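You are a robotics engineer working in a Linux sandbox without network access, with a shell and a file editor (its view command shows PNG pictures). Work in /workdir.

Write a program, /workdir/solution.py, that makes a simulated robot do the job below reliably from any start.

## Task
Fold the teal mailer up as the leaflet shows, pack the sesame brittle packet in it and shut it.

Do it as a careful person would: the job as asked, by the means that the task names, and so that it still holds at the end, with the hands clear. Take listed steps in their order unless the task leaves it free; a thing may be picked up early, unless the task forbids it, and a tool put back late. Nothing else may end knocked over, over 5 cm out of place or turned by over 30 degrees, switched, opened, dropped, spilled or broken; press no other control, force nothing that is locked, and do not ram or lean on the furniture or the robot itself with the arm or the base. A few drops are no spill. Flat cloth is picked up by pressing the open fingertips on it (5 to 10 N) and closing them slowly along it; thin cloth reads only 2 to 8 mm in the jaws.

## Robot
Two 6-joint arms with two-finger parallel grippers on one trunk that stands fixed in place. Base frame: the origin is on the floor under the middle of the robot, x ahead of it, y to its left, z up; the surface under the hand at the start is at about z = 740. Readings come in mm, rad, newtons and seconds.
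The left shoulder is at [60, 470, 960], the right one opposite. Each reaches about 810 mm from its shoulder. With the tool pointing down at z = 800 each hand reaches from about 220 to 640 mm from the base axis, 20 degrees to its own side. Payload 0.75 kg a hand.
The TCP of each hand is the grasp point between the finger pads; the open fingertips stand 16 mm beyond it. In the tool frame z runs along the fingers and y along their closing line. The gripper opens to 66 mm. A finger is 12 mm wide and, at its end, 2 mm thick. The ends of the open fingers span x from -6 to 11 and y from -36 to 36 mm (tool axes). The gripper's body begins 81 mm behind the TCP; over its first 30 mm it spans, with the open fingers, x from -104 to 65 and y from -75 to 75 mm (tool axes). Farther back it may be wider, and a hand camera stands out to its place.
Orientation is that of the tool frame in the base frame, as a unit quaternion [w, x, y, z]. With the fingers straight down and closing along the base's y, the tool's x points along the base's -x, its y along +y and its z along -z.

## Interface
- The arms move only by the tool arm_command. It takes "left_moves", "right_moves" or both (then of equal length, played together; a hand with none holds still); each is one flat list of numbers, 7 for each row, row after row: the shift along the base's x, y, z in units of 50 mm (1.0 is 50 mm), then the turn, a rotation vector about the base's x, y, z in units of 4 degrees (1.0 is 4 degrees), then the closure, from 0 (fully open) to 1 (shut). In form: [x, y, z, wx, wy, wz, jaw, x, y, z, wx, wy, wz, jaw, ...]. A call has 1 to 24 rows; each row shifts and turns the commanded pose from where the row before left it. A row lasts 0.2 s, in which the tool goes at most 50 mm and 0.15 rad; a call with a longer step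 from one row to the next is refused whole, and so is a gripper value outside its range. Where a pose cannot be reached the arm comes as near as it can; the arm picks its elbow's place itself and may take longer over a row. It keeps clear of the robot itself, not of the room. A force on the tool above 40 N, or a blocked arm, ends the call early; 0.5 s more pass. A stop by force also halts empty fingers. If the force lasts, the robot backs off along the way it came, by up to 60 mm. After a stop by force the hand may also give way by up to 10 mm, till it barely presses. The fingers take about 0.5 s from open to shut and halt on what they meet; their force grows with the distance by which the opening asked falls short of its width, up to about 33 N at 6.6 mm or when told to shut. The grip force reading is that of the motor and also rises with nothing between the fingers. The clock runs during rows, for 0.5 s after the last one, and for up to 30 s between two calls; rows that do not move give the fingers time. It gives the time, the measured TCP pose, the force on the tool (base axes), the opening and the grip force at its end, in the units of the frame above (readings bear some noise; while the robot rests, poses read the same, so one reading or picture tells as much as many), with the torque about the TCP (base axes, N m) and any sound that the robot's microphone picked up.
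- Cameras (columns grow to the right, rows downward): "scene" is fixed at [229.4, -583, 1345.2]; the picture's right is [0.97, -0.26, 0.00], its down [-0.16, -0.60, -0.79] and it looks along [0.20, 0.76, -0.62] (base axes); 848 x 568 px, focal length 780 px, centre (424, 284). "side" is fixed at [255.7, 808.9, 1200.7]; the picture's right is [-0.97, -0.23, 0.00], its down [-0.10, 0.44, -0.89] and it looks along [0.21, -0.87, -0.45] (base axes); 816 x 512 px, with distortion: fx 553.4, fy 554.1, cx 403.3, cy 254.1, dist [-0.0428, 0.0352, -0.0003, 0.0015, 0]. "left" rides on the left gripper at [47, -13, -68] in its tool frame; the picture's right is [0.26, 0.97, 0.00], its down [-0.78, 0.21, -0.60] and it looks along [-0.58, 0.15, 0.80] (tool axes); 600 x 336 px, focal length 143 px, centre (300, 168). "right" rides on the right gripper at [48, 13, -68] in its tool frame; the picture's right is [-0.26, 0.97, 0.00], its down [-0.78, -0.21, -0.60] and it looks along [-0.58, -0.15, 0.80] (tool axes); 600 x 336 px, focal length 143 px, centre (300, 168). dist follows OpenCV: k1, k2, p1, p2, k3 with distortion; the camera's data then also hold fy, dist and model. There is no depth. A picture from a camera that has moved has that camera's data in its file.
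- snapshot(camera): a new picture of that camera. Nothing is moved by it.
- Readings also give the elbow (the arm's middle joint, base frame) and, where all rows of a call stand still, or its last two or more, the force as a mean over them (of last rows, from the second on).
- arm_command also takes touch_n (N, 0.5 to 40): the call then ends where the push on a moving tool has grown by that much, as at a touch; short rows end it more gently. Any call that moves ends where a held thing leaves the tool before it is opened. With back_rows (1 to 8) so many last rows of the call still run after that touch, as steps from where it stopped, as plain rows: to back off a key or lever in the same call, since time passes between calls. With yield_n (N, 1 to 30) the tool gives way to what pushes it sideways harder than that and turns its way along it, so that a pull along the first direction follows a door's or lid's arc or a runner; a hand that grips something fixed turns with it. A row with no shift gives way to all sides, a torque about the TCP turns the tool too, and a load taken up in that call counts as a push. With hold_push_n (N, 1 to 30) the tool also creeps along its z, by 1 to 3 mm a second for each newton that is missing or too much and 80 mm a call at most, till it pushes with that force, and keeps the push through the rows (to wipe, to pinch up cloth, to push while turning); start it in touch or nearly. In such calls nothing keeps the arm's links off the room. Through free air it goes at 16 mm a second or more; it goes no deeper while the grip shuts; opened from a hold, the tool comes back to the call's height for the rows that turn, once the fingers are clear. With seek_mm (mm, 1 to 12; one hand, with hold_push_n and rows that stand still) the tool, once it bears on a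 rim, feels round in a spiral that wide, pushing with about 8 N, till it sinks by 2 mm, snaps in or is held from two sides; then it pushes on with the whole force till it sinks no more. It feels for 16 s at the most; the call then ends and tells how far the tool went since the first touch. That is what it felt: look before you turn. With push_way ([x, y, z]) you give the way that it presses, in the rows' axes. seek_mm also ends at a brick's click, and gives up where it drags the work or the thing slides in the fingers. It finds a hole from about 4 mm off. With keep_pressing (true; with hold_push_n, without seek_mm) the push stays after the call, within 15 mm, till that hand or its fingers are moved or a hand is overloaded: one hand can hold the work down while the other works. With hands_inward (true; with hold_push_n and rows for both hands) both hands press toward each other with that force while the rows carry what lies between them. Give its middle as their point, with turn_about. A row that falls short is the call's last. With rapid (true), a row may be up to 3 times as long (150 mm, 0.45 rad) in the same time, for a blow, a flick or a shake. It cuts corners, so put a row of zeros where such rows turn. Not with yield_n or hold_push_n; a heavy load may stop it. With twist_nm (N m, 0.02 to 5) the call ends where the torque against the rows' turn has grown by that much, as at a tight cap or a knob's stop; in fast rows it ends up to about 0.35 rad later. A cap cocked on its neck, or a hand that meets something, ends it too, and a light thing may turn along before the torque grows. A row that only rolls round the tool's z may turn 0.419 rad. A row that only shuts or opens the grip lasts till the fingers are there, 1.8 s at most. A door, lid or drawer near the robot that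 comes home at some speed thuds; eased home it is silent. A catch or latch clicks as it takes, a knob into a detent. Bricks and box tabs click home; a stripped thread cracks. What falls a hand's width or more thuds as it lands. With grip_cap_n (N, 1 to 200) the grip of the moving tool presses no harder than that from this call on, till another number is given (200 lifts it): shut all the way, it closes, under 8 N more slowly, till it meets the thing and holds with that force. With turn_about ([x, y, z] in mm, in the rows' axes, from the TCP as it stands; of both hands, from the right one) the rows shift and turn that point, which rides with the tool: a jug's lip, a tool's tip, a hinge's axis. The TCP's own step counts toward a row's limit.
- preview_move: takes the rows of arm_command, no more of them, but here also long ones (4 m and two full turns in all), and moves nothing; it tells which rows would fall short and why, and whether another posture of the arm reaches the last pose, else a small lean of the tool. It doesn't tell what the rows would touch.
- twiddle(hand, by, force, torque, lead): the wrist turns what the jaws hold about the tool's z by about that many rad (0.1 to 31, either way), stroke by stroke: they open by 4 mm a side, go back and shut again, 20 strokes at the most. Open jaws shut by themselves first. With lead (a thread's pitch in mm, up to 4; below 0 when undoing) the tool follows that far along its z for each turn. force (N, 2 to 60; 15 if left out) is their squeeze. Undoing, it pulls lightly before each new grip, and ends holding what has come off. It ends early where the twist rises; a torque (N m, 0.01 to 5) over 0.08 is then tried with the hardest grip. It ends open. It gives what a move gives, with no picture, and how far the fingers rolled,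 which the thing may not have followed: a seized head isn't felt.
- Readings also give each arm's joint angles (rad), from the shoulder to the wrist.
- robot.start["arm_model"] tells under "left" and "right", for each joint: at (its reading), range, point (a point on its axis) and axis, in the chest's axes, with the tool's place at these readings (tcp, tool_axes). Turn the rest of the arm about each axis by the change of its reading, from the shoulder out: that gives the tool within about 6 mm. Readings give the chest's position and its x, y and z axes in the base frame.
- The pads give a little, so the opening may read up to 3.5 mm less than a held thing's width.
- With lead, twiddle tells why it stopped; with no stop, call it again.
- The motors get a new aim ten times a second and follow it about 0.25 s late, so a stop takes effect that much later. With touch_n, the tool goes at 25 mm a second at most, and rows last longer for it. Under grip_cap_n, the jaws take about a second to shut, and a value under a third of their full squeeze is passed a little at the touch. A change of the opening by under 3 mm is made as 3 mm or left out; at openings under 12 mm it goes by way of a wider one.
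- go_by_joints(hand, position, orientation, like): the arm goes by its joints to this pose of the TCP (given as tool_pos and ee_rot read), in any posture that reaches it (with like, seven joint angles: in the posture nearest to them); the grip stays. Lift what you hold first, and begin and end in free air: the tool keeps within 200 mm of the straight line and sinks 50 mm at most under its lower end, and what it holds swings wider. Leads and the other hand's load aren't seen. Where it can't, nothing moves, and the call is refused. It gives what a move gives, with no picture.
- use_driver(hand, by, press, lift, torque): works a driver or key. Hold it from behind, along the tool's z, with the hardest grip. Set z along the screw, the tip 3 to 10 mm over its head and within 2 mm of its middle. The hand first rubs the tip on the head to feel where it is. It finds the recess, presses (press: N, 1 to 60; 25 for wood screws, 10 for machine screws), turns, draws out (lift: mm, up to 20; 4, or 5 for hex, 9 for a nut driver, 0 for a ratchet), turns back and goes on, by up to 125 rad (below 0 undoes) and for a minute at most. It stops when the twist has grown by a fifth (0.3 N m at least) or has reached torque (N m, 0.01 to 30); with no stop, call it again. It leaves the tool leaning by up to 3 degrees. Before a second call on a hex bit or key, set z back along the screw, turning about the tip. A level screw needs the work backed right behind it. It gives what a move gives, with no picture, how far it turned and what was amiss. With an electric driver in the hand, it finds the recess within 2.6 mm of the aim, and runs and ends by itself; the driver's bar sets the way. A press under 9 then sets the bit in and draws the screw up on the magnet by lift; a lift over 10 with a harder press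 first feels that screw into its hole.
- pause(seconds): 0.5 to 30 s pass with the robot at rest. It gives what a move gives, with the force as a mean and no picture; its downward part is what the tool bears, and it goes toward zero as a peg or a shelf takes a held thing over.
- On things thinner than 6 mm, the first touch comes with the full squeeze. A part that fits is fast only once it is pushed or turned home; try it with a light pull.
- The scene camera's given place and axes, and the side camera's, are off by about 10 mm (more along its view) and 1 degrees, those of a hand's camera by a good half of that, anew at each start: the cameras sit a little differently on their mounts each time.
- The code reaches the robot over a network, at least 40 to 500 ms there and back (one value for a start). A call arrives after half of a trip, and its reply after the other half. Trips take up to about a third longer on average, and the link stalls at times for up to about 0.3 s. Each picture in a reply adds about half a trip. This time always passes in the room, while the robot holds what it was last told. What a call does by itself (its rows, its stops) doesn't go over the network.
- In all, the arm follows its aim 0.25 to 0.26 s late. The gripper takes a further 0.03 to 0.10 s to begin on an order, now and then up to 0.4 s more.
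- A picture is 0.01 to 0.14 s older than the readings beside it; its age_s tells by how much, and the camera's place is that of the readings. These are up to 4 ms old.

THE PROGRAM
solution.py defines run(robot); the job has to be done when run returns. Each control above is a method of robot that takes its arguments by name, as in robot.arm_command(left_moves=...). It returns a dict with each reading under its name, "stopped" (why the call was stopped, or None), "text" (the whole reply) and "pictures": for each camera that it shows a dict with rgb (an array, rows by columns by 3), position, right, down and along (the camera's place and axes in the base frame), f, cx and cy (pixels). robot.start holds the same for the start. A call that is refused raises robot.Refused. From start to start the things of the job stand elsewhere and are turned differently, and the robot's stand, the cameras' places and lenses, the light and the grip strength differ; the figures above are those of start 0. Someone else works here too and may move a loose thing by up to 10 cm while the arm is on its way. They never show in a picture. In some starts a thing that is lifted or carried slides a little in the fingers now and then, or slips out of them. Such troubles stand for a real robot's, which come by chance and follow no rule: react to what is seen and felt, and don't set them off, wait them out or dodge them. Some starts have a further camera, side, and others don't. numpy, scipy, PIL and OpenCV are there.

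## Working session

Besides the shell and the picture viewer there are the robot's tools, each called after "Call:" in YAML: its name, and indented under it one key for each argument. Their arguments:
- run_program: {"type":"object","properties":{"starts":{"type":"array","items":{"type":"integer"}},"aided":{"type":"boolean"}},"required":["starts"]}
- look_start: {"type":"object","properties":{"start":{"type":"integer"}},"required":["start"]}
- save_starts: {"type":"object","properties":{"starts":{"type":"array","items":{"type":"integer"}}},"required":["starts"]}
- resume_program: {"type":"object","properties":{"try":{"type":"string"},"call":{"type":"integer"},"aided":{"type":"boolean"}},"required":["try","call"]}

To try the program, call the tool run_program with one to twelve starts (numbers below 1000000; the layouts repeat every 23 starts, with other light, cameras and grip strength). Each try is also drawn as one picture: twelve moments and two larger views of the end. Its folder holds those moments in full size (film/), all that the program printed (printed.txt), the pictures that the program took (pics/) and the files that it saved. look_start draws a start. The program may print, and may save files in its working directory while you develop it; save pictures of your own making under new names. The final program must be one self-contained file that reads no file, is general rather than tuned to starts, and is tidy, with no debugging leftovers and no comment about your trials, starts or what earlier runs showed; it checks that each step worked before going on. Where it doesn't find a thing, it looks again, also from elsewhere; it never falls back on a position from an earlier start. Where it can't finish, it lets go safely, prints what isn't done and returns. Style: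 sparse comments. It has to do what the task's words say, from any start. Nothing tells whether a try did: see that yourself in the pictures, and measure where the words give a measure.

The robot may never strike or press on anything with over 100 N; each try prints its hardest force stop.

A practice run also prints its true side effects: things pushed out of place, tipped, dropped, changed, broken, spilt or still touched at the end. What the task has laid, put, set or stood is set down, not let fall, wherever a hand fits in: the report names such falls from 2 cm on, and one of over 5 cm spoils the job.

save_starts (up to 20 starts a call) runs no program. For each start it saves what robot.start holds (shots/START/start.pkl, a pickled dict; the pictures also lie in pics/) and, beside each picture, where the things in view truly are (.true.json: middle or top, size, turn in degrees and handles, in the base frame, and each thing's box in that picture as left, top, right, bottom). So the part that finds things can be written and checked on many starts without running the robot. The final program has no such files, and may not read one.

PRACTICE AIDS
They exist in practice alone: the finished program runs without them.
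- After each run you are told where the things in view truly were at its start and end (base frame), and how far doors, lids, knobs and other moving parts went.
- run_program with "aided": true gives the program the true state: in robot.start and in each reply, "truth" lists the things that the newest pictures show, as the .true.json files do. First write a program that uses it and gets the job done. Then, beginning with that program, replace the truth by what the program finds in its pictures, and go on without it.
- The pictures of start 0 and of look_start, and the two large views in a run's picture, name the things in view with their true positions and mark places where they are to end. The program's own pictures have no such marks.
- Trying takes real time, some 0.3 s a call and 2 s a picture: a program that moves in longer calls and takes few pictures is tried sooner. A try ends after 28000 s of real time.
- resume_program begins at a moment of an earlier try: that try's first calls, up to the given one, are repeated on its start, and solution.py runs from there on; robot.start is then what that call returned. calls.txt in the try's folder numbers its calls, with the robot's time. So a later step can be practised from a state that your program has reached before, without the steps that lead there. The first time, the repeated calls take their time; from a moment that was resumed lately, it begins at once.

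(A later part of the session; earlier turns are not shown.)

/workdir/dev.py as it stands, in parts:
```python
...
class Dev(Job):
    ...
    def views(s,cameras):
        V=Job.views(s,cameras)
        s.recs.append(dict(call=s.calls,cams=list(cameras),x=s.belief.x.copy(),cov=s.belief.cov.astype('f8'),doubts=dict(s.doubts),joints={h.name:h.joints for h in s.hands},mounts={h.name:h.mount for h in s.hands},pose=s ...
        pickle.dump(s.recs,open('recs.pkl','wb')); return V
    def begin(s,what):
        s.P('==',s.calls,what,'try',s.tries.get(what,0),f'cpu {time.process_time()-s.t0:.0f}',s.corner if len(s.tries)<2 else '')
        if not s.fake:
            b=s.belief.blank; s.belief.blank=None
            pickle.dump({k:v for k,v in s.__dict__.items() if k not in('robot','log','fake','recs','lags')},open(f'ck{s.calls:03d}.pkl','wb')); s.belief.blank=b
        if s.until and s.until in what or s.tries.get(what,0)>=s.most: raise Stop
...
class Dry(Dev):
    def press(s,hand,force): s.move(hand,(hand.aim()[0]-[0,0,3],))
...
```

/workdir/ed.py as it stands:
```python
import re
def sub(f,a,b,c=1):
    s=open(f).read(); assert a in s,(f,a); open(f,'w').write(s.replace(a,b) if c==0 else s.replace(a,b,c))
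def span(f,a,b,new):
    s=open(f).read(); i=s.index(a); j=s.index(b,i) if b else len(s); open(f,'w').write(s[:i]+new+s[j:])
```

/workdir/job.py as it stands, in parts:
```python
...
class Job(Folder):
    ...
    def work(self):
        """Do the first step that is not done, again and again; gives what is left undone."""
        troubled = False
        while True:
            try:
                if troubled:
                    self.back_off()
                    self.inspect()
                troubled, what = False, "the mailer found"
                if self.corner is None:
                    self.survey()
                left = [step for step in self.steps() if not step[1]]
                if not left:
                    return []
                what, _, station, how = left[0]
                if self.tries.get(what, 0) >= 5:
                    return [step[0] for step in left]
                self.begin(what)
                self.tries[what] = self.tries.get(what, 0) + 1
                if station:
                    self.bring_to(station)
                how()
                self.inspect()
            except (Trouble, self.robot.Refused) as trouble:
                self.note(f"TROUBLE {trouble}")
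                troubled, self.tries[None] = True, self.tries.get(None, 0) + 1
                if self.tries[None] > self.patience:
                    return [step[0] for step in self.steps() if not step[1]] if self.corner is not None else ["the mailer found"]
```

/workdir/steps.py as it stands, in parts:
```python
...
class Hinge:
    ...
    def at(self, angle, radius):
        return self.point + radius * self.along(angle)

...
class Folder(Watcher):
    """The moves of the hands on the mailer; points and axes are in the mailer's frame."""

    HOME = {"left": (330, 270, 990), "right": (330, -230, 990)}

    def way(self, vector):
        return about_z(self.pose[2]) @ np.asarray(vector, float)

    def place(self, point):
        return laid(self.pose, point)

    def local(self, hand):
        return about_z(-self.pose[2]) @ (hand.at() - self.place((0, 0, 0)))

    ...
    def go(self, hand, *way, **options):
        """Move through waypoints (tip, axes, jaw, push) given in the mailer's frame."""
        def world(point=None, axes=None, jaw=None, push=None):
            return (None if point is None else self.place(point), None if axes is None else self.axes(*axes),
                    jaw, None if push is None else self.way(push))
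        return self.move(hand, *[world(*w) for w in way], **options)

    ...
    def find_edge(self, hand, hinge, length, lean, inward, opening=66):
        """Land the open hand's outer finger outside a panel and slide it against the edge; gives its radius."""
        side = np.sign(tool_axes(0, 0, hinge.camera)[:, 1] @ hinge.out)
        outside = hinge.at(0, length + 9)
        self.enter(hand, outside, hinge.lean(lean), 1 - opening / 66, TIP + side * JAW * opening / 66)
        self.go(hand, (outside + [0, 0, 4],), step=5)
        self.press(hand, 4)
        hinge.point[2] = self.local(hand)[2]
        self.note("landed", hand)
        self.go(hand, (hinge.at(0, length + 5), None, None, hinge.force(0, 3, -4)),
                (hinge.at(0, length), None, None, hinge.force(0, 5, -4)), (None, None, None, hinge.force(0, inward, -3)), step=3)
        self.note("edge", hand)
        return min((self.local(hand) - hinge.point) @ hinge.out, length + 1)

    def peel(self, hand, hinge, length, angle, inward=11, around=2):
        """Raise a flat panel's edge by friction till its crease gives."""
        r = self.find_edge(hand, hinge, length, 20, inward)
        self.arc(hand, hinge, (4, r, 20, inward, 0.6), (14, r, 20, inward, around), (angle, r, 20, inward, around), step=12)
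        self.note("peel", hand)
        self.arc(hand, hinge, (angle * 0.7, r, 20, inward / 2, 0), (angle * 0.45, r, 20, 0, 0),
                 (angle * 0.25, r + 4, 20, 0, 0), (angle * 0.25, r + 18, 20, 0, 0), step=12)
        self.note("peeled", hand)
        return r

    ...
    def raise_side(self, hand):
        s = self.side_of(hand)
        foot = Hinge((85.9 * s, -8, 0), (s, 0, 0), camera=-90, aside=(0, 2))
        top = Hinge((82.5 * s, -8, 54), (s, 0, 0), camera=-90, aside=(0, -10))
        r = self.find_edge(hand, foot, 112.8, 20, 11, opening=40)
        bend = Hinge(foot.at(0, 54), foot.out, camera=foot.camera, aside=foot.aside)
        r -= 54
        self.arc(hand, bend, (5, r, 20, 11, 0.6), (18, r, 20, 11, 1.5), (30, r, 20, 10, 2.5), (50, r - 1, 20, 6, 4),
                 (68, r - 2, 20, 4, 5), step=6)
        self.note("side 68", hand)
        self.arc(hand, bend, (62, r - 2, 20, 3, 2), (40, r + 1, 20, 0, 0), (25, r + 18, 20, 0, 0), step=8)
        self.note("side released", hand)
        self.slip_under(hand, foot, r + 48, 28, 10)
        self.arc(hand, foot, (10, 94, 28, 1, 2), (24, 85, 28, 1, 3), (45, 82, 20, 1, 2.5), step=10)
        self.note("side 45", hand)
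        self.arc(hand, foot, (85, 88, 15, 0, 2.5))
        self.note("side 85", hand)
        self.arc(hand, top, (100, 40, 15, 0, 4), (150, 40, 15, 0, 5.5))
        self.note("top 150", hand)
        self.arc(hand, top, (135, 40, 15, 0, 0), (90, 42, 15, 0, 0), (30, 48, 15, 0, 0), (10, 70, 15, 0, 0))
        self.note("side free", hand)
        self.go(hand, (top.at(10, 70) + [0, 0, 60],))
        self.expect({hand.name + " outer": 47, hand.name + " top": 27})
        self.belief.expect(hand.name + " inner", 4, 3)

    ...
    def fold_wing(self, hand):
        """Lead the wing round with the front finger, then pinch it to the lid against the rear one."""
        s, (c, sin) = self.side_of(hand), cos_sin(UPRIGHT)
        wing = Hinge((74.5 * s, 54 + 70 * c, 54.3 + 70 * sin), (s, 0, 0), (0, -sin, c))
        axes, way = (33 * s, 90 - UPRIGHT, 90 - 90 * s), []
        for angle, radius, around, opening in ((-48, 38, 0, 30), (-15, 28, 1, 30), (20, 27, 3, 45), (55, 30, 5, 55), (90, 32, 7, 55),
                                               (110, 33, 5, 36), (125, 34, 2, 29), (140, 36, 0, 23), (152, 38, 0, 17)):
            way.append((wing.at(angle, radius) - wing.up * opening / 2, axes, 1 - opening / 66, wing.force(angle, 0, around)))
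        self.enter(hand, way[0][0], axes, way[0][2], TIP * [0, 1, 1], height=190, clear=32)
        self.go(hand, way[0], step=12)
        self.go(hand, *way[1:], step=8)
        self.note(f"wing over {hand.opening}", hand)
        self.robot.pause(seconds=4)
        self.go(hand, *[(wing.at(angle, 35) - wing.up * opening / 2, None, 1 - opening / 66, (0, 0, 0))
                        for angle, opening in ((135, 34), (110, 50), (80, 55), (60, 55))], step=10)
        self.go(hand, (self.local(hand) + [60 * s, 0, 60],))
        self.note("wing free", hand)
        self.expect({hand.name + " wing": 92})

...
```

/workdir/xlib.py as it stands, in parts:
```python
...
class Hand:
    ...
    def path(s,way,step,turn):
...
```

```bash
cd /workdir && for R in runs/060* runs/061*; do echo "#### $R"; awk '/side wall locked try 0/{p=1} /try 1/{p=0} /lid wing/{p=0} p' $R/log.txt | grep -E "landed|edge|side 68" | cut -c1-100; done; ls runs/061_start5/pics | awk -F_ '$1>255 && $1<290' | grep png | tr '\n' ' '
```

```text
#### runs/060_start5
#### runs/061_start0
249 landed  [-209.9  -11.     1.8] F [-1  0 10] max 9 15
250 edge  [-198.1   -8.3    2.3] F [-11  -6   5] max 13 17
251 side 68 t-=19 [-157.    -8.7   56.1] F [-7 -7  2] max 10 17
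291 landed  tilt 1 [209.5  -7.6   1.3] F [-2  3 12] max 13 12
292 edge  tilt 1 [197.   -8.5   1.3] F [14 -8  4] max 16 16
293 side 68 o+=22 t+=24 i+=13 [160.   -7.5  51.5] F [11 -8  2] max 14 13
#### runs/061_start10
247 landed  [-209.6   -9.9    1.1] F [-2  0 12] max 12 15
248 edge  [-197.8   -7.     1.5] F [-10  -5   6] max 12 17
249 side 68 t-=58 i-=16 [-158.6   -6.4   56.2] F [-9 -7  7] max 13 16
292 landed  tilt 1 [208.9 -10.3   1.5] F [-4  7 11] max 14 13
293 edge  tilt 1 [196.7  -9.2   1.9] F [11 -6  3] max 17 12
294 side 68 t+=21 i+=14 o+=23 [159.1  -6.9  53.5] F [11 -7  4] max 16 14
#### runs/061_start12
309 landed  [-209.    -5.3    1.4] F [ 0  6 16] max 17 14
310 edge  [-200.8   -4.4    1.9] F [-16 -11  16] max 25 15
311 side 68 i-=12 t-=20 o-=25 [-160.8   -7.2   55.3] F [-5 -2 -6] max 8 16
351 landed  [210.6 -10.4   1.9] F [ 3 -2 10] max 18 10
352 edge  [196.8  -9.5   2.1] F [13 -6  4] max 20 14
353 side 68 o+=20 t+=27 i+=13 [159.   -8.7  54.5] F [13 -9  3] max 19 15
#### runs/061_start16
249 landed  [-209.3   -8.8    1.6] F [-2  1 12] max 12 16
250 edge  [-197.6   -7.4    2.2] F [-13  -8   8] max 17 16
251 side 68 o-=25 t-=20 i-=14 [-159.3   -8.1   54.8] F [-9 -7  3] max 11 17
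291 landed  tilt 1 [207.3 -10.    1.3] F [ 2 -1 13] max 14 13
292 edge  tilt 1 [196.1  -8.9   1.9] F [ 16 -11   6] max 16 20
293 side 68 o+=20 i+=16 t+=24 [159.5  -7.8  51.4] F [ 9 -3  4] max 15 10
#### runs/061_start2
253 landed  [-209.8   -8.3    1.4] F [-2 -1 14] max 13 14
254 edge  [-197.4   -6.6    2. ] F [-11  -6   8] max 14 15
255 side 68 o-=14 t-=37 i-=14 [-159.2   -7.4   51.7] F [-8 -8  1] max 10 17
296 landed  tilt 1 [212.9 -12.6   1.1] F [-8  9  8] max 17 14
297 edge  [196.6  -9.5   2.4] F [11 -7  3] max 18 13
298 side 68 o+=21 t+=28 i+=12 [157.4  -8.4  53.4] F [ 8 -8  2] max 17 11
#### runs/061_start5
268 landed  [-208.6  -11.3    3.3] F [0 3 3] max 4 16
269 edge  [-193.    -8.9    4.7] F [-3 -6  3] max 7 15
270 side 68  [-154.1   -9.2   53.9] F [-1 -2 -8] max 7 16
#### runs/061_start7
248 landed  [-208.6   -8.9    1.8] F [-2  0 16] max 15 14
249 edge  [-197.2   -6.3    2.1] F [-13  -8   9] max 17 17
250 side 68 o-=23 t-=21 i-=14 [-160.    -7.2   52.9] F [-8 -7  2] max 11 15
293 landed  tilt 2 [209.2  -9.9   2.6] F [-5  7 12] max 14 14
294 edge  tilt 1 [197.  -10.2   2.8] F [13 -9  9] max 14 18
295 side 68 t+=30 o+=19 i+=13 [158.9  -8.1  53.5] F [12 -9  4] max 16 15
#### runs/061_start9
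280 landed  [-207.3   -8.8    0.8] F [ 0  0 16] max 15 16
281 edge  [-197.    -7.2    1.3] F [-13 -11   9] max 19 17
282 side 68 i-=15 t-=24 o-=20 [-161.1   -8.6   49.8] F [-9 -8  3] max 12 16
322 landed  tilt 1 [205.7 -10.8   1.5] F [-1  3 12] max 15 12
323 edge  tilt 1 [196.   -7.9   2. ] F [14 -8  4] max 15 16
324 side 68 i+=14 t+=23 o+=22 [157.6  -8.1  53.6] F [11 -7  2] max 16 13
257_right.png 259_right.png 263_left.png 265_left.png 271_scene.png 272_right.png 273_left.png 274_side.png 276_left.png 278_left.png 285_scene.png 286_right.png 287_left.png 288_side.png 
```

```bash
cd /workdir && sed -n '/left side wall locked try 2/,$p' runs/061_start5/log.txt | cut -c1-130 | head -12; sed -n '286,296p' runs/061_start5/calls.txt | cut -c1-250; ls runs/061_start5/pics | awk -F_ '$1>288' | grep png | tr '\n' ' '; ls runs/061_start5; sed -n '350,362p' runs/061_start0/calls.txt | cut -c1-150;  ls runs/061_start0/pics | awk -F_ '$1>350 && $1<400' | grep png | tr '\n' ' '
```

```text
== 306 the left side wall locked try 2 cpu 30 
308 look  l 0.86/135 @ 378 117 -89 err -1 0 0 !i-5
310 look  l 0.82/109 @ 378 116 -89 err -1 -1 0 !i-5
313 landed  [-208.   -11.1    5.4] F [0 0 4] max 4 17
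314 edge  [-191.2   -9.9    8.3] F [-2 -8  3] max 8 17
315 side 68  [-152.5   -9.4   54.4] F [-1 -1 -6] max 6 16
316 side released  [-200.6   -9.    36.6] F [1 2 3] max 3 17
318 under  [-173.8   -8.2   10.3] F [-2 -6  4] max 7 15
319 side 45  [-139.3   -8.7   68.6] F [-1 -2 -7] max 7 18
320 side 85  [-89.8  -8.3  97.4] F [-6 -8 -1] max 9 16
321 top 150  [-46.8 -12.8  72.1] F [-7 -6  3] max 9 16
322 side free  [-150.1   -9.8   68.9] F [1 1 3] max 3 15
286 446.4 s snapshot
287 447.9 s arm_command
288 449.1 s arm_command
289 450.3 s arm_command
290 451.5 s arm_command
291 452.7 s arm_command
292 453.9 s arm_command
293 455.9 s arm_command
294 460.1 s arm_command
295 462.5 s arm_command
296 464.2 s arm_command
290_left.png 292_left.png 297_left.png 299_left.png 314_scene.png 315_right.png 316_left.png 317_side.png 319_left.png 321_left.png 339_scene.png 340_right.png 341_left.png 342_side.png 344_left.png 346_left.png 361_scene.png 362_right.png 363_left.png 364_side.png calls.txt
ck012.pkl
ck029.pkl
ck114.pkl
ck138.pkl
ck181.pkl
ck210.pkl
ck223.pkl
ck242.pkl
ck255.pkl
ck282.pkl
ck306.pkl
ck327.pkl
film
film.png
log.txt
pics
printed.txt
recs.pkl
solution.py
350 597.2 s snapshot
351 598.8 s arm_command
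352 599.0 s snapshot
353 600.7 s arm_command
354 605.1 s arm_command
355 609.8 s pause
356 612.0 s arm_command
357 613.9 s arm_command
358 614.1 s snapshot
359 614.4 s snapshot
360 614.7 s snapshot
361 615.0 s snapshot
362 617.4 s arm_command
355_scene.png 356_right.png 357_left.png 358_side.png 361_right.png 363_right.png 367_scene.png 368_right.png 369_left.png 370_side.png 372_left.png 374_left.png 378_right.png 380_right.png 390_left.png 392_left.png 398_scene.png 399_right.png 
```

```bash
cd /workdir && cat > /tmp/e.py <<'E'
import sys; sys.path.insert(0,'/workdir')
from ed import *
sub('steps.py',"""        self.go(hand, (outside + [0, 0, 4],), step=5)
        self.press(hand, 4)""","""        self.go(hand, (outside + [0, 0, 4],), step=5)
        self.press(hand, 8)""")
sub('steps.py',"""(20, 27, 3, 45), (55, 30, 5, 55), (90, 32, 7, 55),
                                               (110, 33, 5, 36), (125, 34, 2, 29), (140, 36, 0, 23), (152, 38, 0, 17)):""","""(20, 27, 3, 45), (55, 28, 5, 55), (90, 29, 7, 55),
                                               (110, 30, 5, 34), (125, 32, 2, 28), (140, 35, 0, 23), (152, 38, 0, 17)):""")
sub('steps.py',"""        self.go(hand, *[(wing.at(angle, 35) - wing.up * opening / 2, None, 1 - opening / 66, (0, 0, 0))
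                        for angle, opening in ((135, 34), (110, 50), (80, 55), (60, 55))], step=10)""","""        self.go(hand, *[(wing.at(angle, radius) - wing.up * opening / 2, None, 1 - opening / 66, (0, 0, 0))
                        for angle, radius, opening in ((135, 31, 32), (110, 26, 42), (80, 24, 46), (55, 28, 46))], step=10)""")
sub('steps.py',"""        r = self.find_edge(hand, foot, 112.8, 20, 11, opening=40)""","""        push = 12 + 1.5 * self.again
        r = self.find_edge(hand, foot, 112.8, 20, push, opening=40)""")
sub('steps.py',"""(5, r, 20, 11, 0.6), (18, r, 20, 11, 1.5), (30, r, 20, 10, 2.5),""","""(5, r, 20, push, 0.6), (18, r, 20, push, 1.5), (30, r, 20, push - 2, 2.5),""")
sub('steps.py',"""    def peel(self, hand, hinge, length, angle, inward=11, around=2):
        \"\"\"Raise a flat panel's edge by friction till its crease gives.\"\"\"
""","""    def peel(self, hand, hinge, length, angle):
        \"\"\"Raise a flat panel's edge by friction till its crease gives.\"\"\"
        inward, around = 11 + min(self.again, 2), 2
""")
sub('steps.py',"""    HOME = {"left": (330, 270, 990), "right": (330, -230, 990)}
""","""    HOME = {"left": (330, 270, 990), "right": (330, -230, 990)}
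    again = 0
""")
sub('job.py',"""                if self.tries.get(what, 0) >= 5:
                    return [step[0] for step in left]
                self.begin(what)
                self.tries[what] = self.tries.get(what, 0) + 1
""","""                self.again = self.tries.get(what, 0)
                if self.again >= 7:
                    return [step[0] for step in left]
                self.begin(what)
                self.tries[what] = self.again + 1
""")
sub('dev.py',"most=3","most=5")
E
python3 /tmp/e.py && ./sol "" && ./dd 1 22
```

```text
1 (187, -160) dry ok 298
   
22 (187, -110) dry ok 303
   fold_ear:343 Lq5=15 | fold_ear:347 Lq5=14 | lock_side:404 Lq5=17 | lock_side:406 Lq5=17 | raise_side:383 hands=8 | raise_side:385 hands=8
```

Call:
run_program:
  starts: [1,3,4,6,8,11,14,15,17,18,21,22]
  aided: true

```text
start 1: the program ran to its end; ended at 621 s after 342 calls; force stops 3, the hardest at 40 N; side effects: none; picture: runs/062_start1/film.png
truly, at the start (base frame, mm): teal mailer middle [298.0, 219.0, 741.0], turned -79.0 degrees; sesame brittle packet middle [437.0, -50.0, 753.0], turned 79.0 degrees; teal mailer inside top [302.0, 220.0, 743.0], turned -79.0 degrees; cartridge stopper middle [325.0, -635.0, 771.0], turned 90.0 degrees; water filter base middle [454.0, -490.0, 769.0], turned -90.0 degrees; spout stand middle [325.0, -675.0, 753.0], turned -90.0 degrees; teal mailer left back ear middle [355.0, 338.0, 741.0], turned to 0.0 degrees (shut 90.0, open 0.0); rubber seal middle [325.0, -350.0, 746.0], turned 90.0 degrees; teal mailer left lid wing middle [438.0, 342.0, 741.0], turned to 0.0 degrees (shut 90.0, open 0.0); teal mailer left outer wall middle [276.0, 329.0, 741.0], turned to -0.0 degrees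 (shut 90.0, open 0.0); teal mailer left wall top middle [271.0, 359.0, 741.0], turned to 0.0 degrees (shut 90.0, open 0.0); teal mailer back wall middle [377.0, 234.0, 741.0], turned to -0.0 degrees (shut 90.0, open 0.0); teal mailer left inner wall middle [265.0, 387.0, 741.0], turned to 0.0 degrees (shut 90.0, open 0.0); holder bar middle [385.0, 471.0, 750.0], turned -180.0 degrees; leaflet middle [704.0, -490.0, 873.0], turned -90.0 degrees; teal mailer lid middle [455.0, 250.0, 741.0], turned to -0.0 degrees (shut 90.0, open 0.0)
truly, at the end (base frame, mm): teal mailer middle [378.0, 52.0, 741.0], turned -91.0 degrees; sesame brittle packet middle [561.0, -143.0, 753.0], turned 45.0 degrees; teal mailer inside top [382.0, 52.0, 743.0], turned -91.0 degrees; teal mailer left inner wall middle [381.0, 147.0, 807.0], turned to 4.3 degrees (shut 90.0, open 0.0); carbon cartridge middle [395.0, -265.0, 776.0], turned 90.0 degrees; teal mailer left wall top middle [381.0, 167.0, 786.0], turned to 79.0 degrees (shut 90.0, open 0.0); teal mailer left lid wing middle [479.0, 143.0, 834.0], turned to -0.0 degrees (shut 90.0, open 0.0); filter lever middle [286.0, -260.0, 749.0], turned -120.0 degrees; teal mailer left outer wall middle [381.0, 154.0, 763.0], turned to 52.5 degrees (shut 90.0, open 0.0); teal mailer left front ear middle [346.0, 130.0, 769.0], turned to 103.1 degrees (shut 90.0, open 0.0); teal mailer left back ear middle [416.0, 130.0, 771.0], turned to 97.2 degrees (shut 90.0, open 0.0); rubber seal middle [325.0, -350.0, 746.0], turned 90.0 degrees; teal mailer right lid wing middle [474.0, -44.0, 834.0], turned to 0.1 degrees (shut 90.0, open 0.0); teal mailer right inner wall middle [374.0, -120.0, 743.0], turned to 0.0 degrees (shut 90.0, open 0.0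); pleated sleeve middle [505.0, -300.0, 782.0], turned 90.0 degrees; teal mailer right wall top middle [375.0, -91.0, 742.0], turned to 0.9 degrees (shut 90.0, open 0.0)
truly, parts that move: teal mailer left back ear turns from 90 (shut) to 0 (open) degrees: 0 at the start, -71.5 to 165.4 on the way, 97.2 at the end; teal mailer left lid wing turns from 90 (shut) to 0 (open) degrees: 0 at the start, 0 to 0.1 on the way, -0 at the end; teal mailer left outer wall turns from 90 (shut) to 0 (open) degrees: -0 at the start, -0 to 92.2 on the way, 52.5 at the end; teal mailer left wall top turns from 90 (shut) to 0 (open) degrees: 0 at the start, -0.1 to 130.9 on the way, 79 at the end; teal mailer back wall turns from 90 (shut) to 0 (open) degrees: -0 at the start, -0.5 to 160.2 on the way, 79.3 at the end; teal mailer left inner wall turns from 90 (shut) to 0 (open) degrees: 0 at the start, -44.7 to 117.9 on the way, 4.3 at the end; teal mailer lid turns from 90 (shut) to 0 (open) degrees: -0 at the start, -60.7 to 18.6 on the way, -29.7 at the end; teal mailer front wall turns from 90 (shut) to 0 (open) degrees: 0 at the start, 0 to 138.8 on the way, 82.6 at the end

start 3: the program ran to its end; ended at 881 s after 489 calls; force stops 0; side effects: none; picture: runs/062_start3/film.png
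truly, at the start (base frame, mm): teal mailer middle [388.0, 162.0, 741.0], turned -66.0 degrees; sesame brittle packet middle [413.0, -142.0, 753.0], turned 4.0 degrees; teal mailer inside top [392.0, 164.0, 743.0], turned -66.0 degrees; teal mailer left back ear middle [418.0, 291.0, 741.0], turned to 0.0 degrees (shut 90.0, open 0.0); teal mailer left lid wing middle [498.0, 312.0, 741.0], turned to 0.0 degrees (shut 90.0, open 0.0); teal mailer back wall middle [462.0, 195.0, 741.0], turned to -0.0 degrees (shut 90.0, open 0.0); teal mailer lid middle [534.0, 226.0, 741.0], turned to -0.0 degrees (shut 90.0, open 0.0); teal mailer left outer wall middle [343.0, 265.0, 741.0], turned to -0.0 degrees (shut 90.0, open 0.0); teal mailer left wall top middle [331.0, 293.0, 741.0], turned to 0.0 degrees (shut 90.0, open 0.0); holder bar middle [435.0, 421.0, 750.0], turned -180.0 degrees; teal mailer left inner wall middle [320.0, 320.0, 741.0], turned to 0.0 degrees (shut 90.0, open 0.0); teal mailer tuck flap middle [603.0, 256.0, 741.0], turned to -0.0 degrees (shut 90.0, open 0.0); teal mailer right front ear middle [358.0, 34.0, 741.0], turned to -0.0 degrees (shut 90.0, open 0.0); holder bar middle [435.0, 473.0, 750.0], turned -180.0 degrees; teal mailer right inner wall middle [457.0, 5.0, 741.0], turned to 0.0 degrees (shut 90.0, open 0.0); teal mailer left front ear middle [273.0, 228.0, 741.0], turned to -0.0 degrees (shut 90.0, open 0.0)
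truly, at the end (base frame, mm): teal mailer inside top [368.0, -22.0, 743.0], turned -16.0 degrees; teal mailer lid middle [367.0, -25.0, 792.0], turned to 91.5 degrees (shut 90.0, open 0.0); teal mailer front wall middle [352.0, -78.0, 768.0], turned to 89.4 degrees (shut 90.0, open 0.0); teal mailer tuck flap middle [353.0, -75.0, 767.0], turned to 88.0 degrees (shut 90.0, open 0.0); teal mailer right wall top middle [446.0, -49.0, 795.0], turned to 81.7 degrees (shut 90.0, open 0.0); teal mailer left wall top middle [287.0, -3.0, 795.0], turned to 82.2 degrees (shut 90.0, open 0.0); teal mailer left lid wing middle [296.0, -5.0, 773.0], turned to 91.3 degrees (shut 90.0, open 0.0); teal mailer right inner wall middle [443.0, -48.0, 769.0], turned to 97.5 degrees (shut 90.0, open 0.0); teal mailer back wall middle [381.0, 26.0, 768.0], turned to 91.0 degrees (shut 90.0, open 0.0); teal mailer left front ear middle [279.0, -33.0, 767.0], turned to 89.5 degrees (shut 90.0, open 0.0); teal mailer right outer wall middle [449.0, -50.0, 768.0], turned to 89.5 degrees (shut 90.0, open 0.0); teal mailer left inner wall middle [291.0, -4.0, 769.0], turned to 97.0 degrees (shut 90.0, open 0.0); teal mailer left outer wall middle [284.0, -2.0, 768.0], turned to 89.5 degrees (shut 90.0, open 0.0); filter lever middle [336.0, -310.0, 749.0], turned -120.0 degrees; carbon cartridge middle [445.0, -315.0, 776.0], turned 90.0 degrees; holder bar middle [435.0, 421.0, 750.0], turned -180.0 degrees
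truly, parts that move: teal mailer left back ear turns from 90 (shut) to 0 (open) degrees: 0 at the start, -53.4 to 153.9 on the way, 89.5 at the end; teal mailer left lid wing turns from 90 (shut) to 0 (open) degrees: 0 at the start, 0 to 157.4 on the way, 91.3 at the end; teal mailer back wall turns from 90 (shut) to 0 (open) degrees: -0 at the start, -0.6 to 154.7 on the way, 91 at the end; teal mailer lid turns from 90 (shut) to 0 (open) degrees: -0 at the start, -77.7 to 91.5 on the way, 91.5 at the end; teal mailer left outer wall turns from 90 (shut) to 0 (open) degrees: -0 at the start, -0.1 to 90.5 on the way, 89.5 at the end; teal mailer left wall top turns from 90 (shut) to 0 (open) degrees: 0 at the start, 0 to 99.4 on the way, 82.2 at the end; teal mailer left inner wall turns from 90 (shut) to 0 (open) degrees: 0 at the start, -0.1 to 109.1 on the way, 97 at the end; teal mailer tuck flap turns from 90 (shut) to 0 (open) degrees: -0 at the start, -4 to 124.3 on the way, 88 at the end

start 4: the program ran to its end; ended at 1003 s after 593 calls; force stops 0; side effects: none; picture: runs/062_start4/film.png
truly, at the start (base frame, mm): teal mailer middle [374.0, 102.0, 741.0], turned -125.0 degrees; sesame brittle packet middle [357.0, -127.0, 753.0], turned 17.0 degrees; teal mailer inside top [378.0, 100.0, 743.0], turned -125.0 degrees; teal mailer left front ear middle [369.0, 234.0, 741.0], turned to -0.0 degrees (shut 90.0, open 0.0); teal mailer left inner wall middle [472.0, 243.0, 741.0], turned to 0.0 degrees (shut 90.0, open 0.0); teal mailer left wall top middle [455.0, 219.0, 741.0], turned to 0.0 degrees (shut 90.0, open 0.0); teal mailer left outer wall middle [438.0, 195.0, 741.0], turned to -0.0 degrees (shut 90.0, open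 0.0); holder bar middle [435.0, 421.0, 750.0], turned -180.0 degrees; teal mailer left back ear middle [500.0, 144.0, 741.0], turned to 0.0 degrees (shut 90.0, open 0.0); holder bar middle [435.0, 473.0, 750.0], turned -180.0 degrees; teal mailer front wall middle [308.0, 148.0, 741.0], turned to 0.0 degrees (shut 90.0, open 0.0); teal mailer right inner wall middle [277.0, -39.0, 741.0], turned to 0.0 degrees (shut 90.0, open 0.0); teal mailer right wall top middle [293.0, -15.0, 741.0], turned to 0.0 degrees (shut 90.0, open 0.0); teal mailer back wall middle [441.0, 56.0, 741.0], turned to -0.0 degrees (shut 90.0, open 0.0); teal mailer right outer wall middle [310.0, 9.0, 741.0], turned to -0.0 degrees (shut 90.0, open 0.0); teal mailer right back ear middle [379.0, -30.0, 741.0], turned to 0.0 degrees (shut 90.0, open 0.0)
truly, at the end (base frame, mm): teal mailer middle [380.0, -16.0, 741.0], turned -15.0 degrees; teal mailer inside top [381.0, -12.0, 743.0], turned -15.0 degrees; teal mailer lid middle [380.0, -16.0, 792.0], turned to 91.5 degrees (shut 90.0, open 0.0); teal mailer front wall middle [366.0, -68.0, 768.0], turned to 89.4 degrees (shut 90.0, open 0.0); teal mailer tuck flap middle [366.0, -66.0, 767.0], turned to 88.0 degrees (shut 90.0, open 0.0); teal mailer right wall top middle [460.0, -38.0, 795.0], turned to 82.1 degrees (shut 90.0, open 0.0); teal mailer left wall top middle [300.0, 6.0, 795.0], turned to 81.6 degrees (shut 90.0, open 0.0); teal mailer right lid wing middle [452.0, -35.0, 773.0], turned to 90.9 degrees (shut 90.0, open 0.0); teal mailer right inner wall middle [456.0, -37.0, 769.0], turned to 97.1 degrees (shut 90.0, open 0.0); teal mailer back wall middle [394.0, 35.0, 768.0], turned to 91.0 degrees (shut 90.0, open 0.0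); teal mailer left lid wing middle [309.0, 4.0, 773.0], turned to 91.5 degrees (shut 90.0, open 0.0); teal mailer right outer wall middle [463.0, -39.0, 768.0], turned to 89.5 degrees (shut 90.0, open 0.0); teal mailer left front ear middle [292.0, -24.0, 767.0], turned to 89.5 degrees (shut 90.0, open 0.0); teal mailer left inner wall middle [304.0, 5.0, 769.0], turned to 97.6 degrees (shut 90.0, open 0.0); teal mailer left outer wall middle [297.0, 7.0, 768.0], turned to 89.5 degrees (shut 90.0, open 0.0); carbon cartridge middle [445.0, -315.0, 776.0], turned 90.0 degrees
truly, parts that move: teal mailer left front ear turns from 90 (shut) to 0 (open) degrees: -0 at the start, -8.8 to 157.3 on the way, 89.5 at the end; teal mailer left inner wall turns from 90 (shut) to 0 (open) degrees: 0 at the start, -0.4 to 109.4 on the way, 97.6 at the end; teal mailer left wall top turns from 90 (shut) to 0 (open) degrees: 0 at the start, -0.5 to 97.8 on the way, 81.6 at the end; teal mailer left outer wall turns from 90 (shut) to 0 (open) degrees: -0 at the start, -0 to 90.5 on the way, 89.5 at the end; teal mailer left back ear turns from 90 (shut) to 0 (open) degrees: 0 at the start, -27.6 to 150.5 on the way, 89.5 at the end; teal mailer front wall turns from 90 (shut) to 0 (open) degrees: 0 at the start, 0 to 138.9 on the way, 89.4 at the end; teal mailer right inner wall turns from 90 (shut) to 0 (open) degrees: 0 at the start, 0 to 109 on the way, 97.1 at the end; teal mailer right wall top turns from 90 (shut) to 0 (open) degrees: 0 at the start, -0.1 to 99.3 on the way, 82.1 at the end

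start 6: the program ran to its end; ended at 600 s after 341 calls; force stops 3, the hardest at 42 N; side effects: none; picture: runs/062_start6/film.png
truly, at the start (base frame, mm): teal mailer middle [319.0, 191.0, 741.0], turned -83.0 degrees; sesame brittle packet middle [436.0, -4.0, 753.0], turned -103.0 degrees; teal mailer inside top [323.0, 192.0, 743.0], turned -83.0 degrees; teal mailer right inner wall middle [341.0, 21.0, 741.0], turned to 0.0 degrees (shut 90.0, open 0.0); teal mailer right wall top middle [337.0, 50.0, 741.0], turned to 0.0 degrees (shut 90.0, open 0.0); teal mailer right front ear middle [254.0, 76.0, 741.0], turned to -0.0 degrees (shut 90.0, open 0.0); teal mailer right outer wall middle [333.0, 80.0, 741.0], turned to -0.0 degrees (shut 90.0, open 0.0); teal mailer right back ear middle [411.0, 96.0, 741.0], turned to 0.0 degrees (shut 90.0, open 0.0); teal mailer front wall middle [239.0, 181.0, 741.0], turned to 0.0 degrees (shut 90.0, open 0.0); teal mailer back wall middle [399.0, 202.0, 741.0], turned to -0.0 degrees (shut 90.0, open 0.0); teal mailer left back ear middle [384.0, 306.0, 741.0], turned to 0.0 degrees (shut 90.0, open 0.0); teal mailer right lid wing middle [490.0, 119.0, 741.0], turned to 0.0 degrees (shut 90.0, open 0.0); teal mailer left lid wing middle [466.0, 305.0, 741.0], turned to 0.0 degrees (shut 90.0, open 0.0); filter lever middle [286.0, -210.0, 749.0], turned -120.0 degrees; teal mailer left inner wall middle [297.0, 362.0, 741.0], turned to 0.0 degrees (shut 90.0, open 0.0); teal mailer left wall top middle [301.0, 332.0, 741.0], turned to 0.0 degrees (shut 90.0, open 0.0)
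truly, at the end (base frame, mm): teal mailer middle [375.0, 99.0, 741.0], turned -90.0 degrees; sesame brittle packet middle [516.0, -101.0, 753.0], turned -136.0 degrees; teal mailer inside top [379.0, 99.0, 743.0], turned -90.0 degrees; teal mailer left inner wall middle [375.0, 194.0, 807.0], turned to 1.6 degrees (shut 90.0, open 0.0); teal mailer left wall top middle [375.0, 215.0, 786.0], turned to 81.3 degrees (shut 90.0, open 0.0); teal mailer left lid wing middle [477.0, 194.0, 833.0], turned to 0.0 degrees (shut 90.0, open 0.0); carbon cartridge middle [395.0, -215.0, 776.0], turned 90.0 degrees; teal mailer left front ear middle [340.0, 176.0, 769.0], turned to 103.1 degrees (shut 90.0, open 0.0); teal mailer left outer wall middle [375.0, 201.0, 763.0], turned to 52.7 degrees (shut 90.0, open 0.0); teal mailer left back ear middle [412.0, 180.0, 771.0], turned to 95.0 degrees (shut 90.0, open 0.0); filter lever middle [286.0, -210.0, 749.0], turned -120.0 degrees; rubber seal middle [325.0, -300.0, 746.0], turned 90.0 degrees; teal mailer lid middle [477.0, 100.0, 832.0], turned to -29.1 degrees (shut 90.0, open 0.0); teal mailer tuck flap middle [528.0, 100.0, 887.0], turned to -0.9 degrees (shut 90.0, open 0.0); teal mailer front wall middle [318.0, 99.0, 767.0], turned to 82.4 degrees (shut 90.0, open 0.0); pleated sleeve middle [505.0, -250.0, 782.0], turned 90.0 degrees
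truly, parts that move: teal mailer right inner wall turns from 90 (shut) to 0 (open) degrees: 0 at the start, -0.2 to 0.4 on the way, -0 at the end; teal mailer right wall top turns from 90 (shut) to 0 (open) degrees: 0 at the start, -0.4 to 2.1 on the way, 0.6 at the end; teal mailer right front ear turns from 90 (shut) to 0 (open) degrees: -0 at the start, -8.1 to 155.5 on the way, 90.1 at the end; teal mailer right outer wall turns from 90 (shut) to 0 (open) degrees: -0 at the start, -0.2 to 2.7 on the way, 0.5 at the end; teal mailer right back ear turns from 90 (shut) to 0 (open) degrees: 0 at the start, -70.1 to 149.1 on the way, 86.1 at the end; teal mailer front wall turns from 90 (shut) to 0 (open) degrees: 0 at the start, 0 to 138.6 on the way, 82.4 at the end; teal mailer back wall turns from 90 (shut) to 0 (open) degrees: -0 at the start, -0.4 to 159.8 on the way, 76.7 at the end; teal mailer left back ear turns from 90 (shut) to 0 (open) degrees: 0 at the start, -70.1 to 157.7 on the way, 95 at the end

start 8: the program ran to its end; ended at 555 s after 346 calls; force stops 3, the hardest at 40 N; side effects: none; picture: runs/062_start8/film.png
truly, at the start (base frame, mm): teal mailer middle [406.0, 178.0, 741.0], turned -14.0 degrees; sesame brittle packet middle [336.0, -45.0, 753.0], turned 126.0 degrees; teal mailer inside top [407.0, 182.0, 743.0], turned -14.0 degrees; teal mailer left front ear middle [284.0, 127.0, 741.0], turned to -0.0 degrees (shut 90.0, open 0.0); teal mailer front wall middle [386.0, 100.0, 741.0], turned to 0.0 degrees (shut 90.0, open 0.0); teal mailer left lid wing middle [354.0, 357.0, 741.0], turned to 0.0 degrees (shut 90.0, open 0.0); teal mailer left outer wall middle [297.0, 205.0, 741.0], turned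 to -0.0 degrees (shut 90.0, open 0.0); teal mailer left back ear middle [322.0, 281.0, 741.0], turned to 0.0 degrees (shut 90.0, open 0.0); teal mailer right front ear middle [489.0, 75.0, 741.0], turned to -0.0 degrees (shut 90.0, open 0.0); teal mailer lid middle [445.0, 333.0, 741.0], turned to -0.0 degrees (shut 90.0, open 0.0); teal mailer left wall top middle [268.0, 213.0, 741.0], turned to 0.0 degrees (shut 90.0, open 0.0); holder bar middle [385.0, 471.0, 750.0], turned -180.0 degrees; teal mailer back wall middle [426.0, 256.0, 741.0], turned to -0.0 degrees (shut 90.0, open 0.0); teal mailer left inner wall middle [239.0, 220.0, 741.0], turned to 0.0 degrees (shut 90.0, open 0.0); teal mailer tuck flap middle [463.0, 406.0, 741.0], turned to -0.0 degrees (shut 90.0, open 0.0); filter lever middle [286.0, -260.0, 749.0], turned -120.0 degrees
truly, at the end (base frame, mm): teal mailer middle [376.0, 60.0, 741.0], turned -92.0 degrees; sesame brittle packet middle [558.0, -144.0, 753.0], turned 44.0 degrees; teal mailer inside top [380.0, 60.0, 743.0], turned -92.0 degrees; teal mailer left inner wall middle [379.0, 153.0, 806.0], turned to 6.6 degrees (shut 90.0, open 0.0); carbon cartridge middle [395.0, -265.0, 776.0], turned 90.0 degrees; teal mailer left wall top middle [380.0, 175.0, 786.0], turned to 79.6 degrees (shut 90.0, open 0.0); teal mailer left lid wing middle [484.0, 150.0, 832.0], turned to -0.0 degrees (shut 90.0, open 0.0); filter lever middle [286.0, -260.0, 749.0], turned -120.0 degrees; teal mailer left outer wall middle [380.0, 162.0, 763.0], turned to 52.6 degrees (shut 90.0, open 0.0); teal mailer left front ear middle [344.0, 138.0, 769.0], turned to 103.4 degrees (shut 90.0, open 0.0); teal mailer left back ear middle [418.0, 139.0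, 772.0], turned to 95.1 degrees (shut 90.0, open 0.0); rubber seal middle [325.0, -350.0, 746.0], turned 90.0 degrees; teal mailer right inner wall middle [371.0, -112.0, 743.0], turned to -0.0 degrees (shut 90.0, open 0.0); pleated sleeve middle [505.0, -300.0, 782.0], turned 90.0 degrees; teal mailer right lid wing middle [478.0, -37.0, 832.0], turned to 0.2 degrees (shut 90.0, open 0.0); teal mailer right wall top middle [372.0, -83.0, 742.0], turned to 0.9 degrees (shut 90.0, open 0.0)
truly, parts that move: teal mailer left front ear turns from 90 (shut) to 0 (open) degrees: -0 at the start, -8.8 to 172 on the way, 103.4 at the end; teal mailer front wall turns from 90 (shut) to 0 (open) degrees: 0 at the start, 0 to 138.9 on the way, 82.6 at the end; teal mailer left lid wing turns from 90 (shut) to 0 (open) degrees: 0 at the start, 0 to 0.2 on the way, -0 at the end; teal mailer left outer wall turns from 90 (shut) to 0 (open) degrees: -0 at the start, -0 to 92.2 on the way, 52.6 at the end; teal mailer left back ear turns from 90 (shut) to 0 (open) degrees: 0 at the start, -28.9 to 162.6 on the way, 95.1 at the end; teal mailer right front ear turns from 90 (shut) to 0 (open) degrees: -0 at the start, -8.8 to 154.4 on the way, 89.4 at the end; teal mailer lid turns from 90 (shut) to 0 (open) degrees: -0 at the start, -54 to 18.2 on the way, -25.9 at the end; teal mailer left wall top turns from 90 (shut) to 0 (open) degrees: 0 at the start, -0.1 to 132.7 on the way, 79.6 at the end

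start 11: the program ran to its end; ended at 866 s after 493 calls; force stops 0; side effects: none; picture: runs/062_start11/film.png
truly, at the start (base frame, mm): teal mailer middle [288.0, 121.0, 741.0], turned -67.0 degrees; sesame brittle packet middle [472.0, -86.0, 753.0], turned -111.0 degrees; teal mailer inside top [292.0, 122.0, 743.0], turned -67.0 degrees; teal mailer right front ear middle [256.0, -8.0, 741.0], turned to -0.0 degrees (shut 90.0, open 0.0); teal mailer right wall top middle [344.0, -10.0, 741.0], turned to 0.0 degrees (shut 90.0, open 0.0); teal mailer right inner wall middle [355.0, -37.0, 741.0], turned to 0.0 degrees (shut 90.0, open 0.0); teal mailer right outer wall middle [332.0, 17.0, 741.0], turned to -0.0 degrees (shut 90.0, open 0.0); teal mailer left back ear middle [320.0, 249.0, 741.0], turned to 0.0 degrees (shut 90.0, open 0.0); teal mailer left lid wing middle [399.0, 270.0, 741.0], turned to 0.0 degrees (shut 90.0, open 0.0); teal mailer right back ear middle [402.0, 54.0, 741.0], turned to 0.0 degrees (shut 90.0, open 0.0); teal mailer left outer wall middle [244.0, 224.0, 741.0], turned to -0.0 degrees (shut 90.0, open 0.0); teal mailer left wall top middle [232.0, 252.0, 741.0], turned to 0.0 degrees (shut 90.0, open 0.0); teal mailer front wall middle [214.0, 90.0, 741.0], turned to 0.0 degrees (shut 90.0, open 0.0); holder bar middle [385.0, 421.0, 750.0], turned -180.0 degrees; teal mailer lid middle [435.0, 183.0, 741.0], turned to -0.0 degrees (shut 90.0, open 0.0); teal mailer back wall middle [362.0, 152.0, 741.0], turned to -0.0 degrees (shut 90.0, open 0.0)
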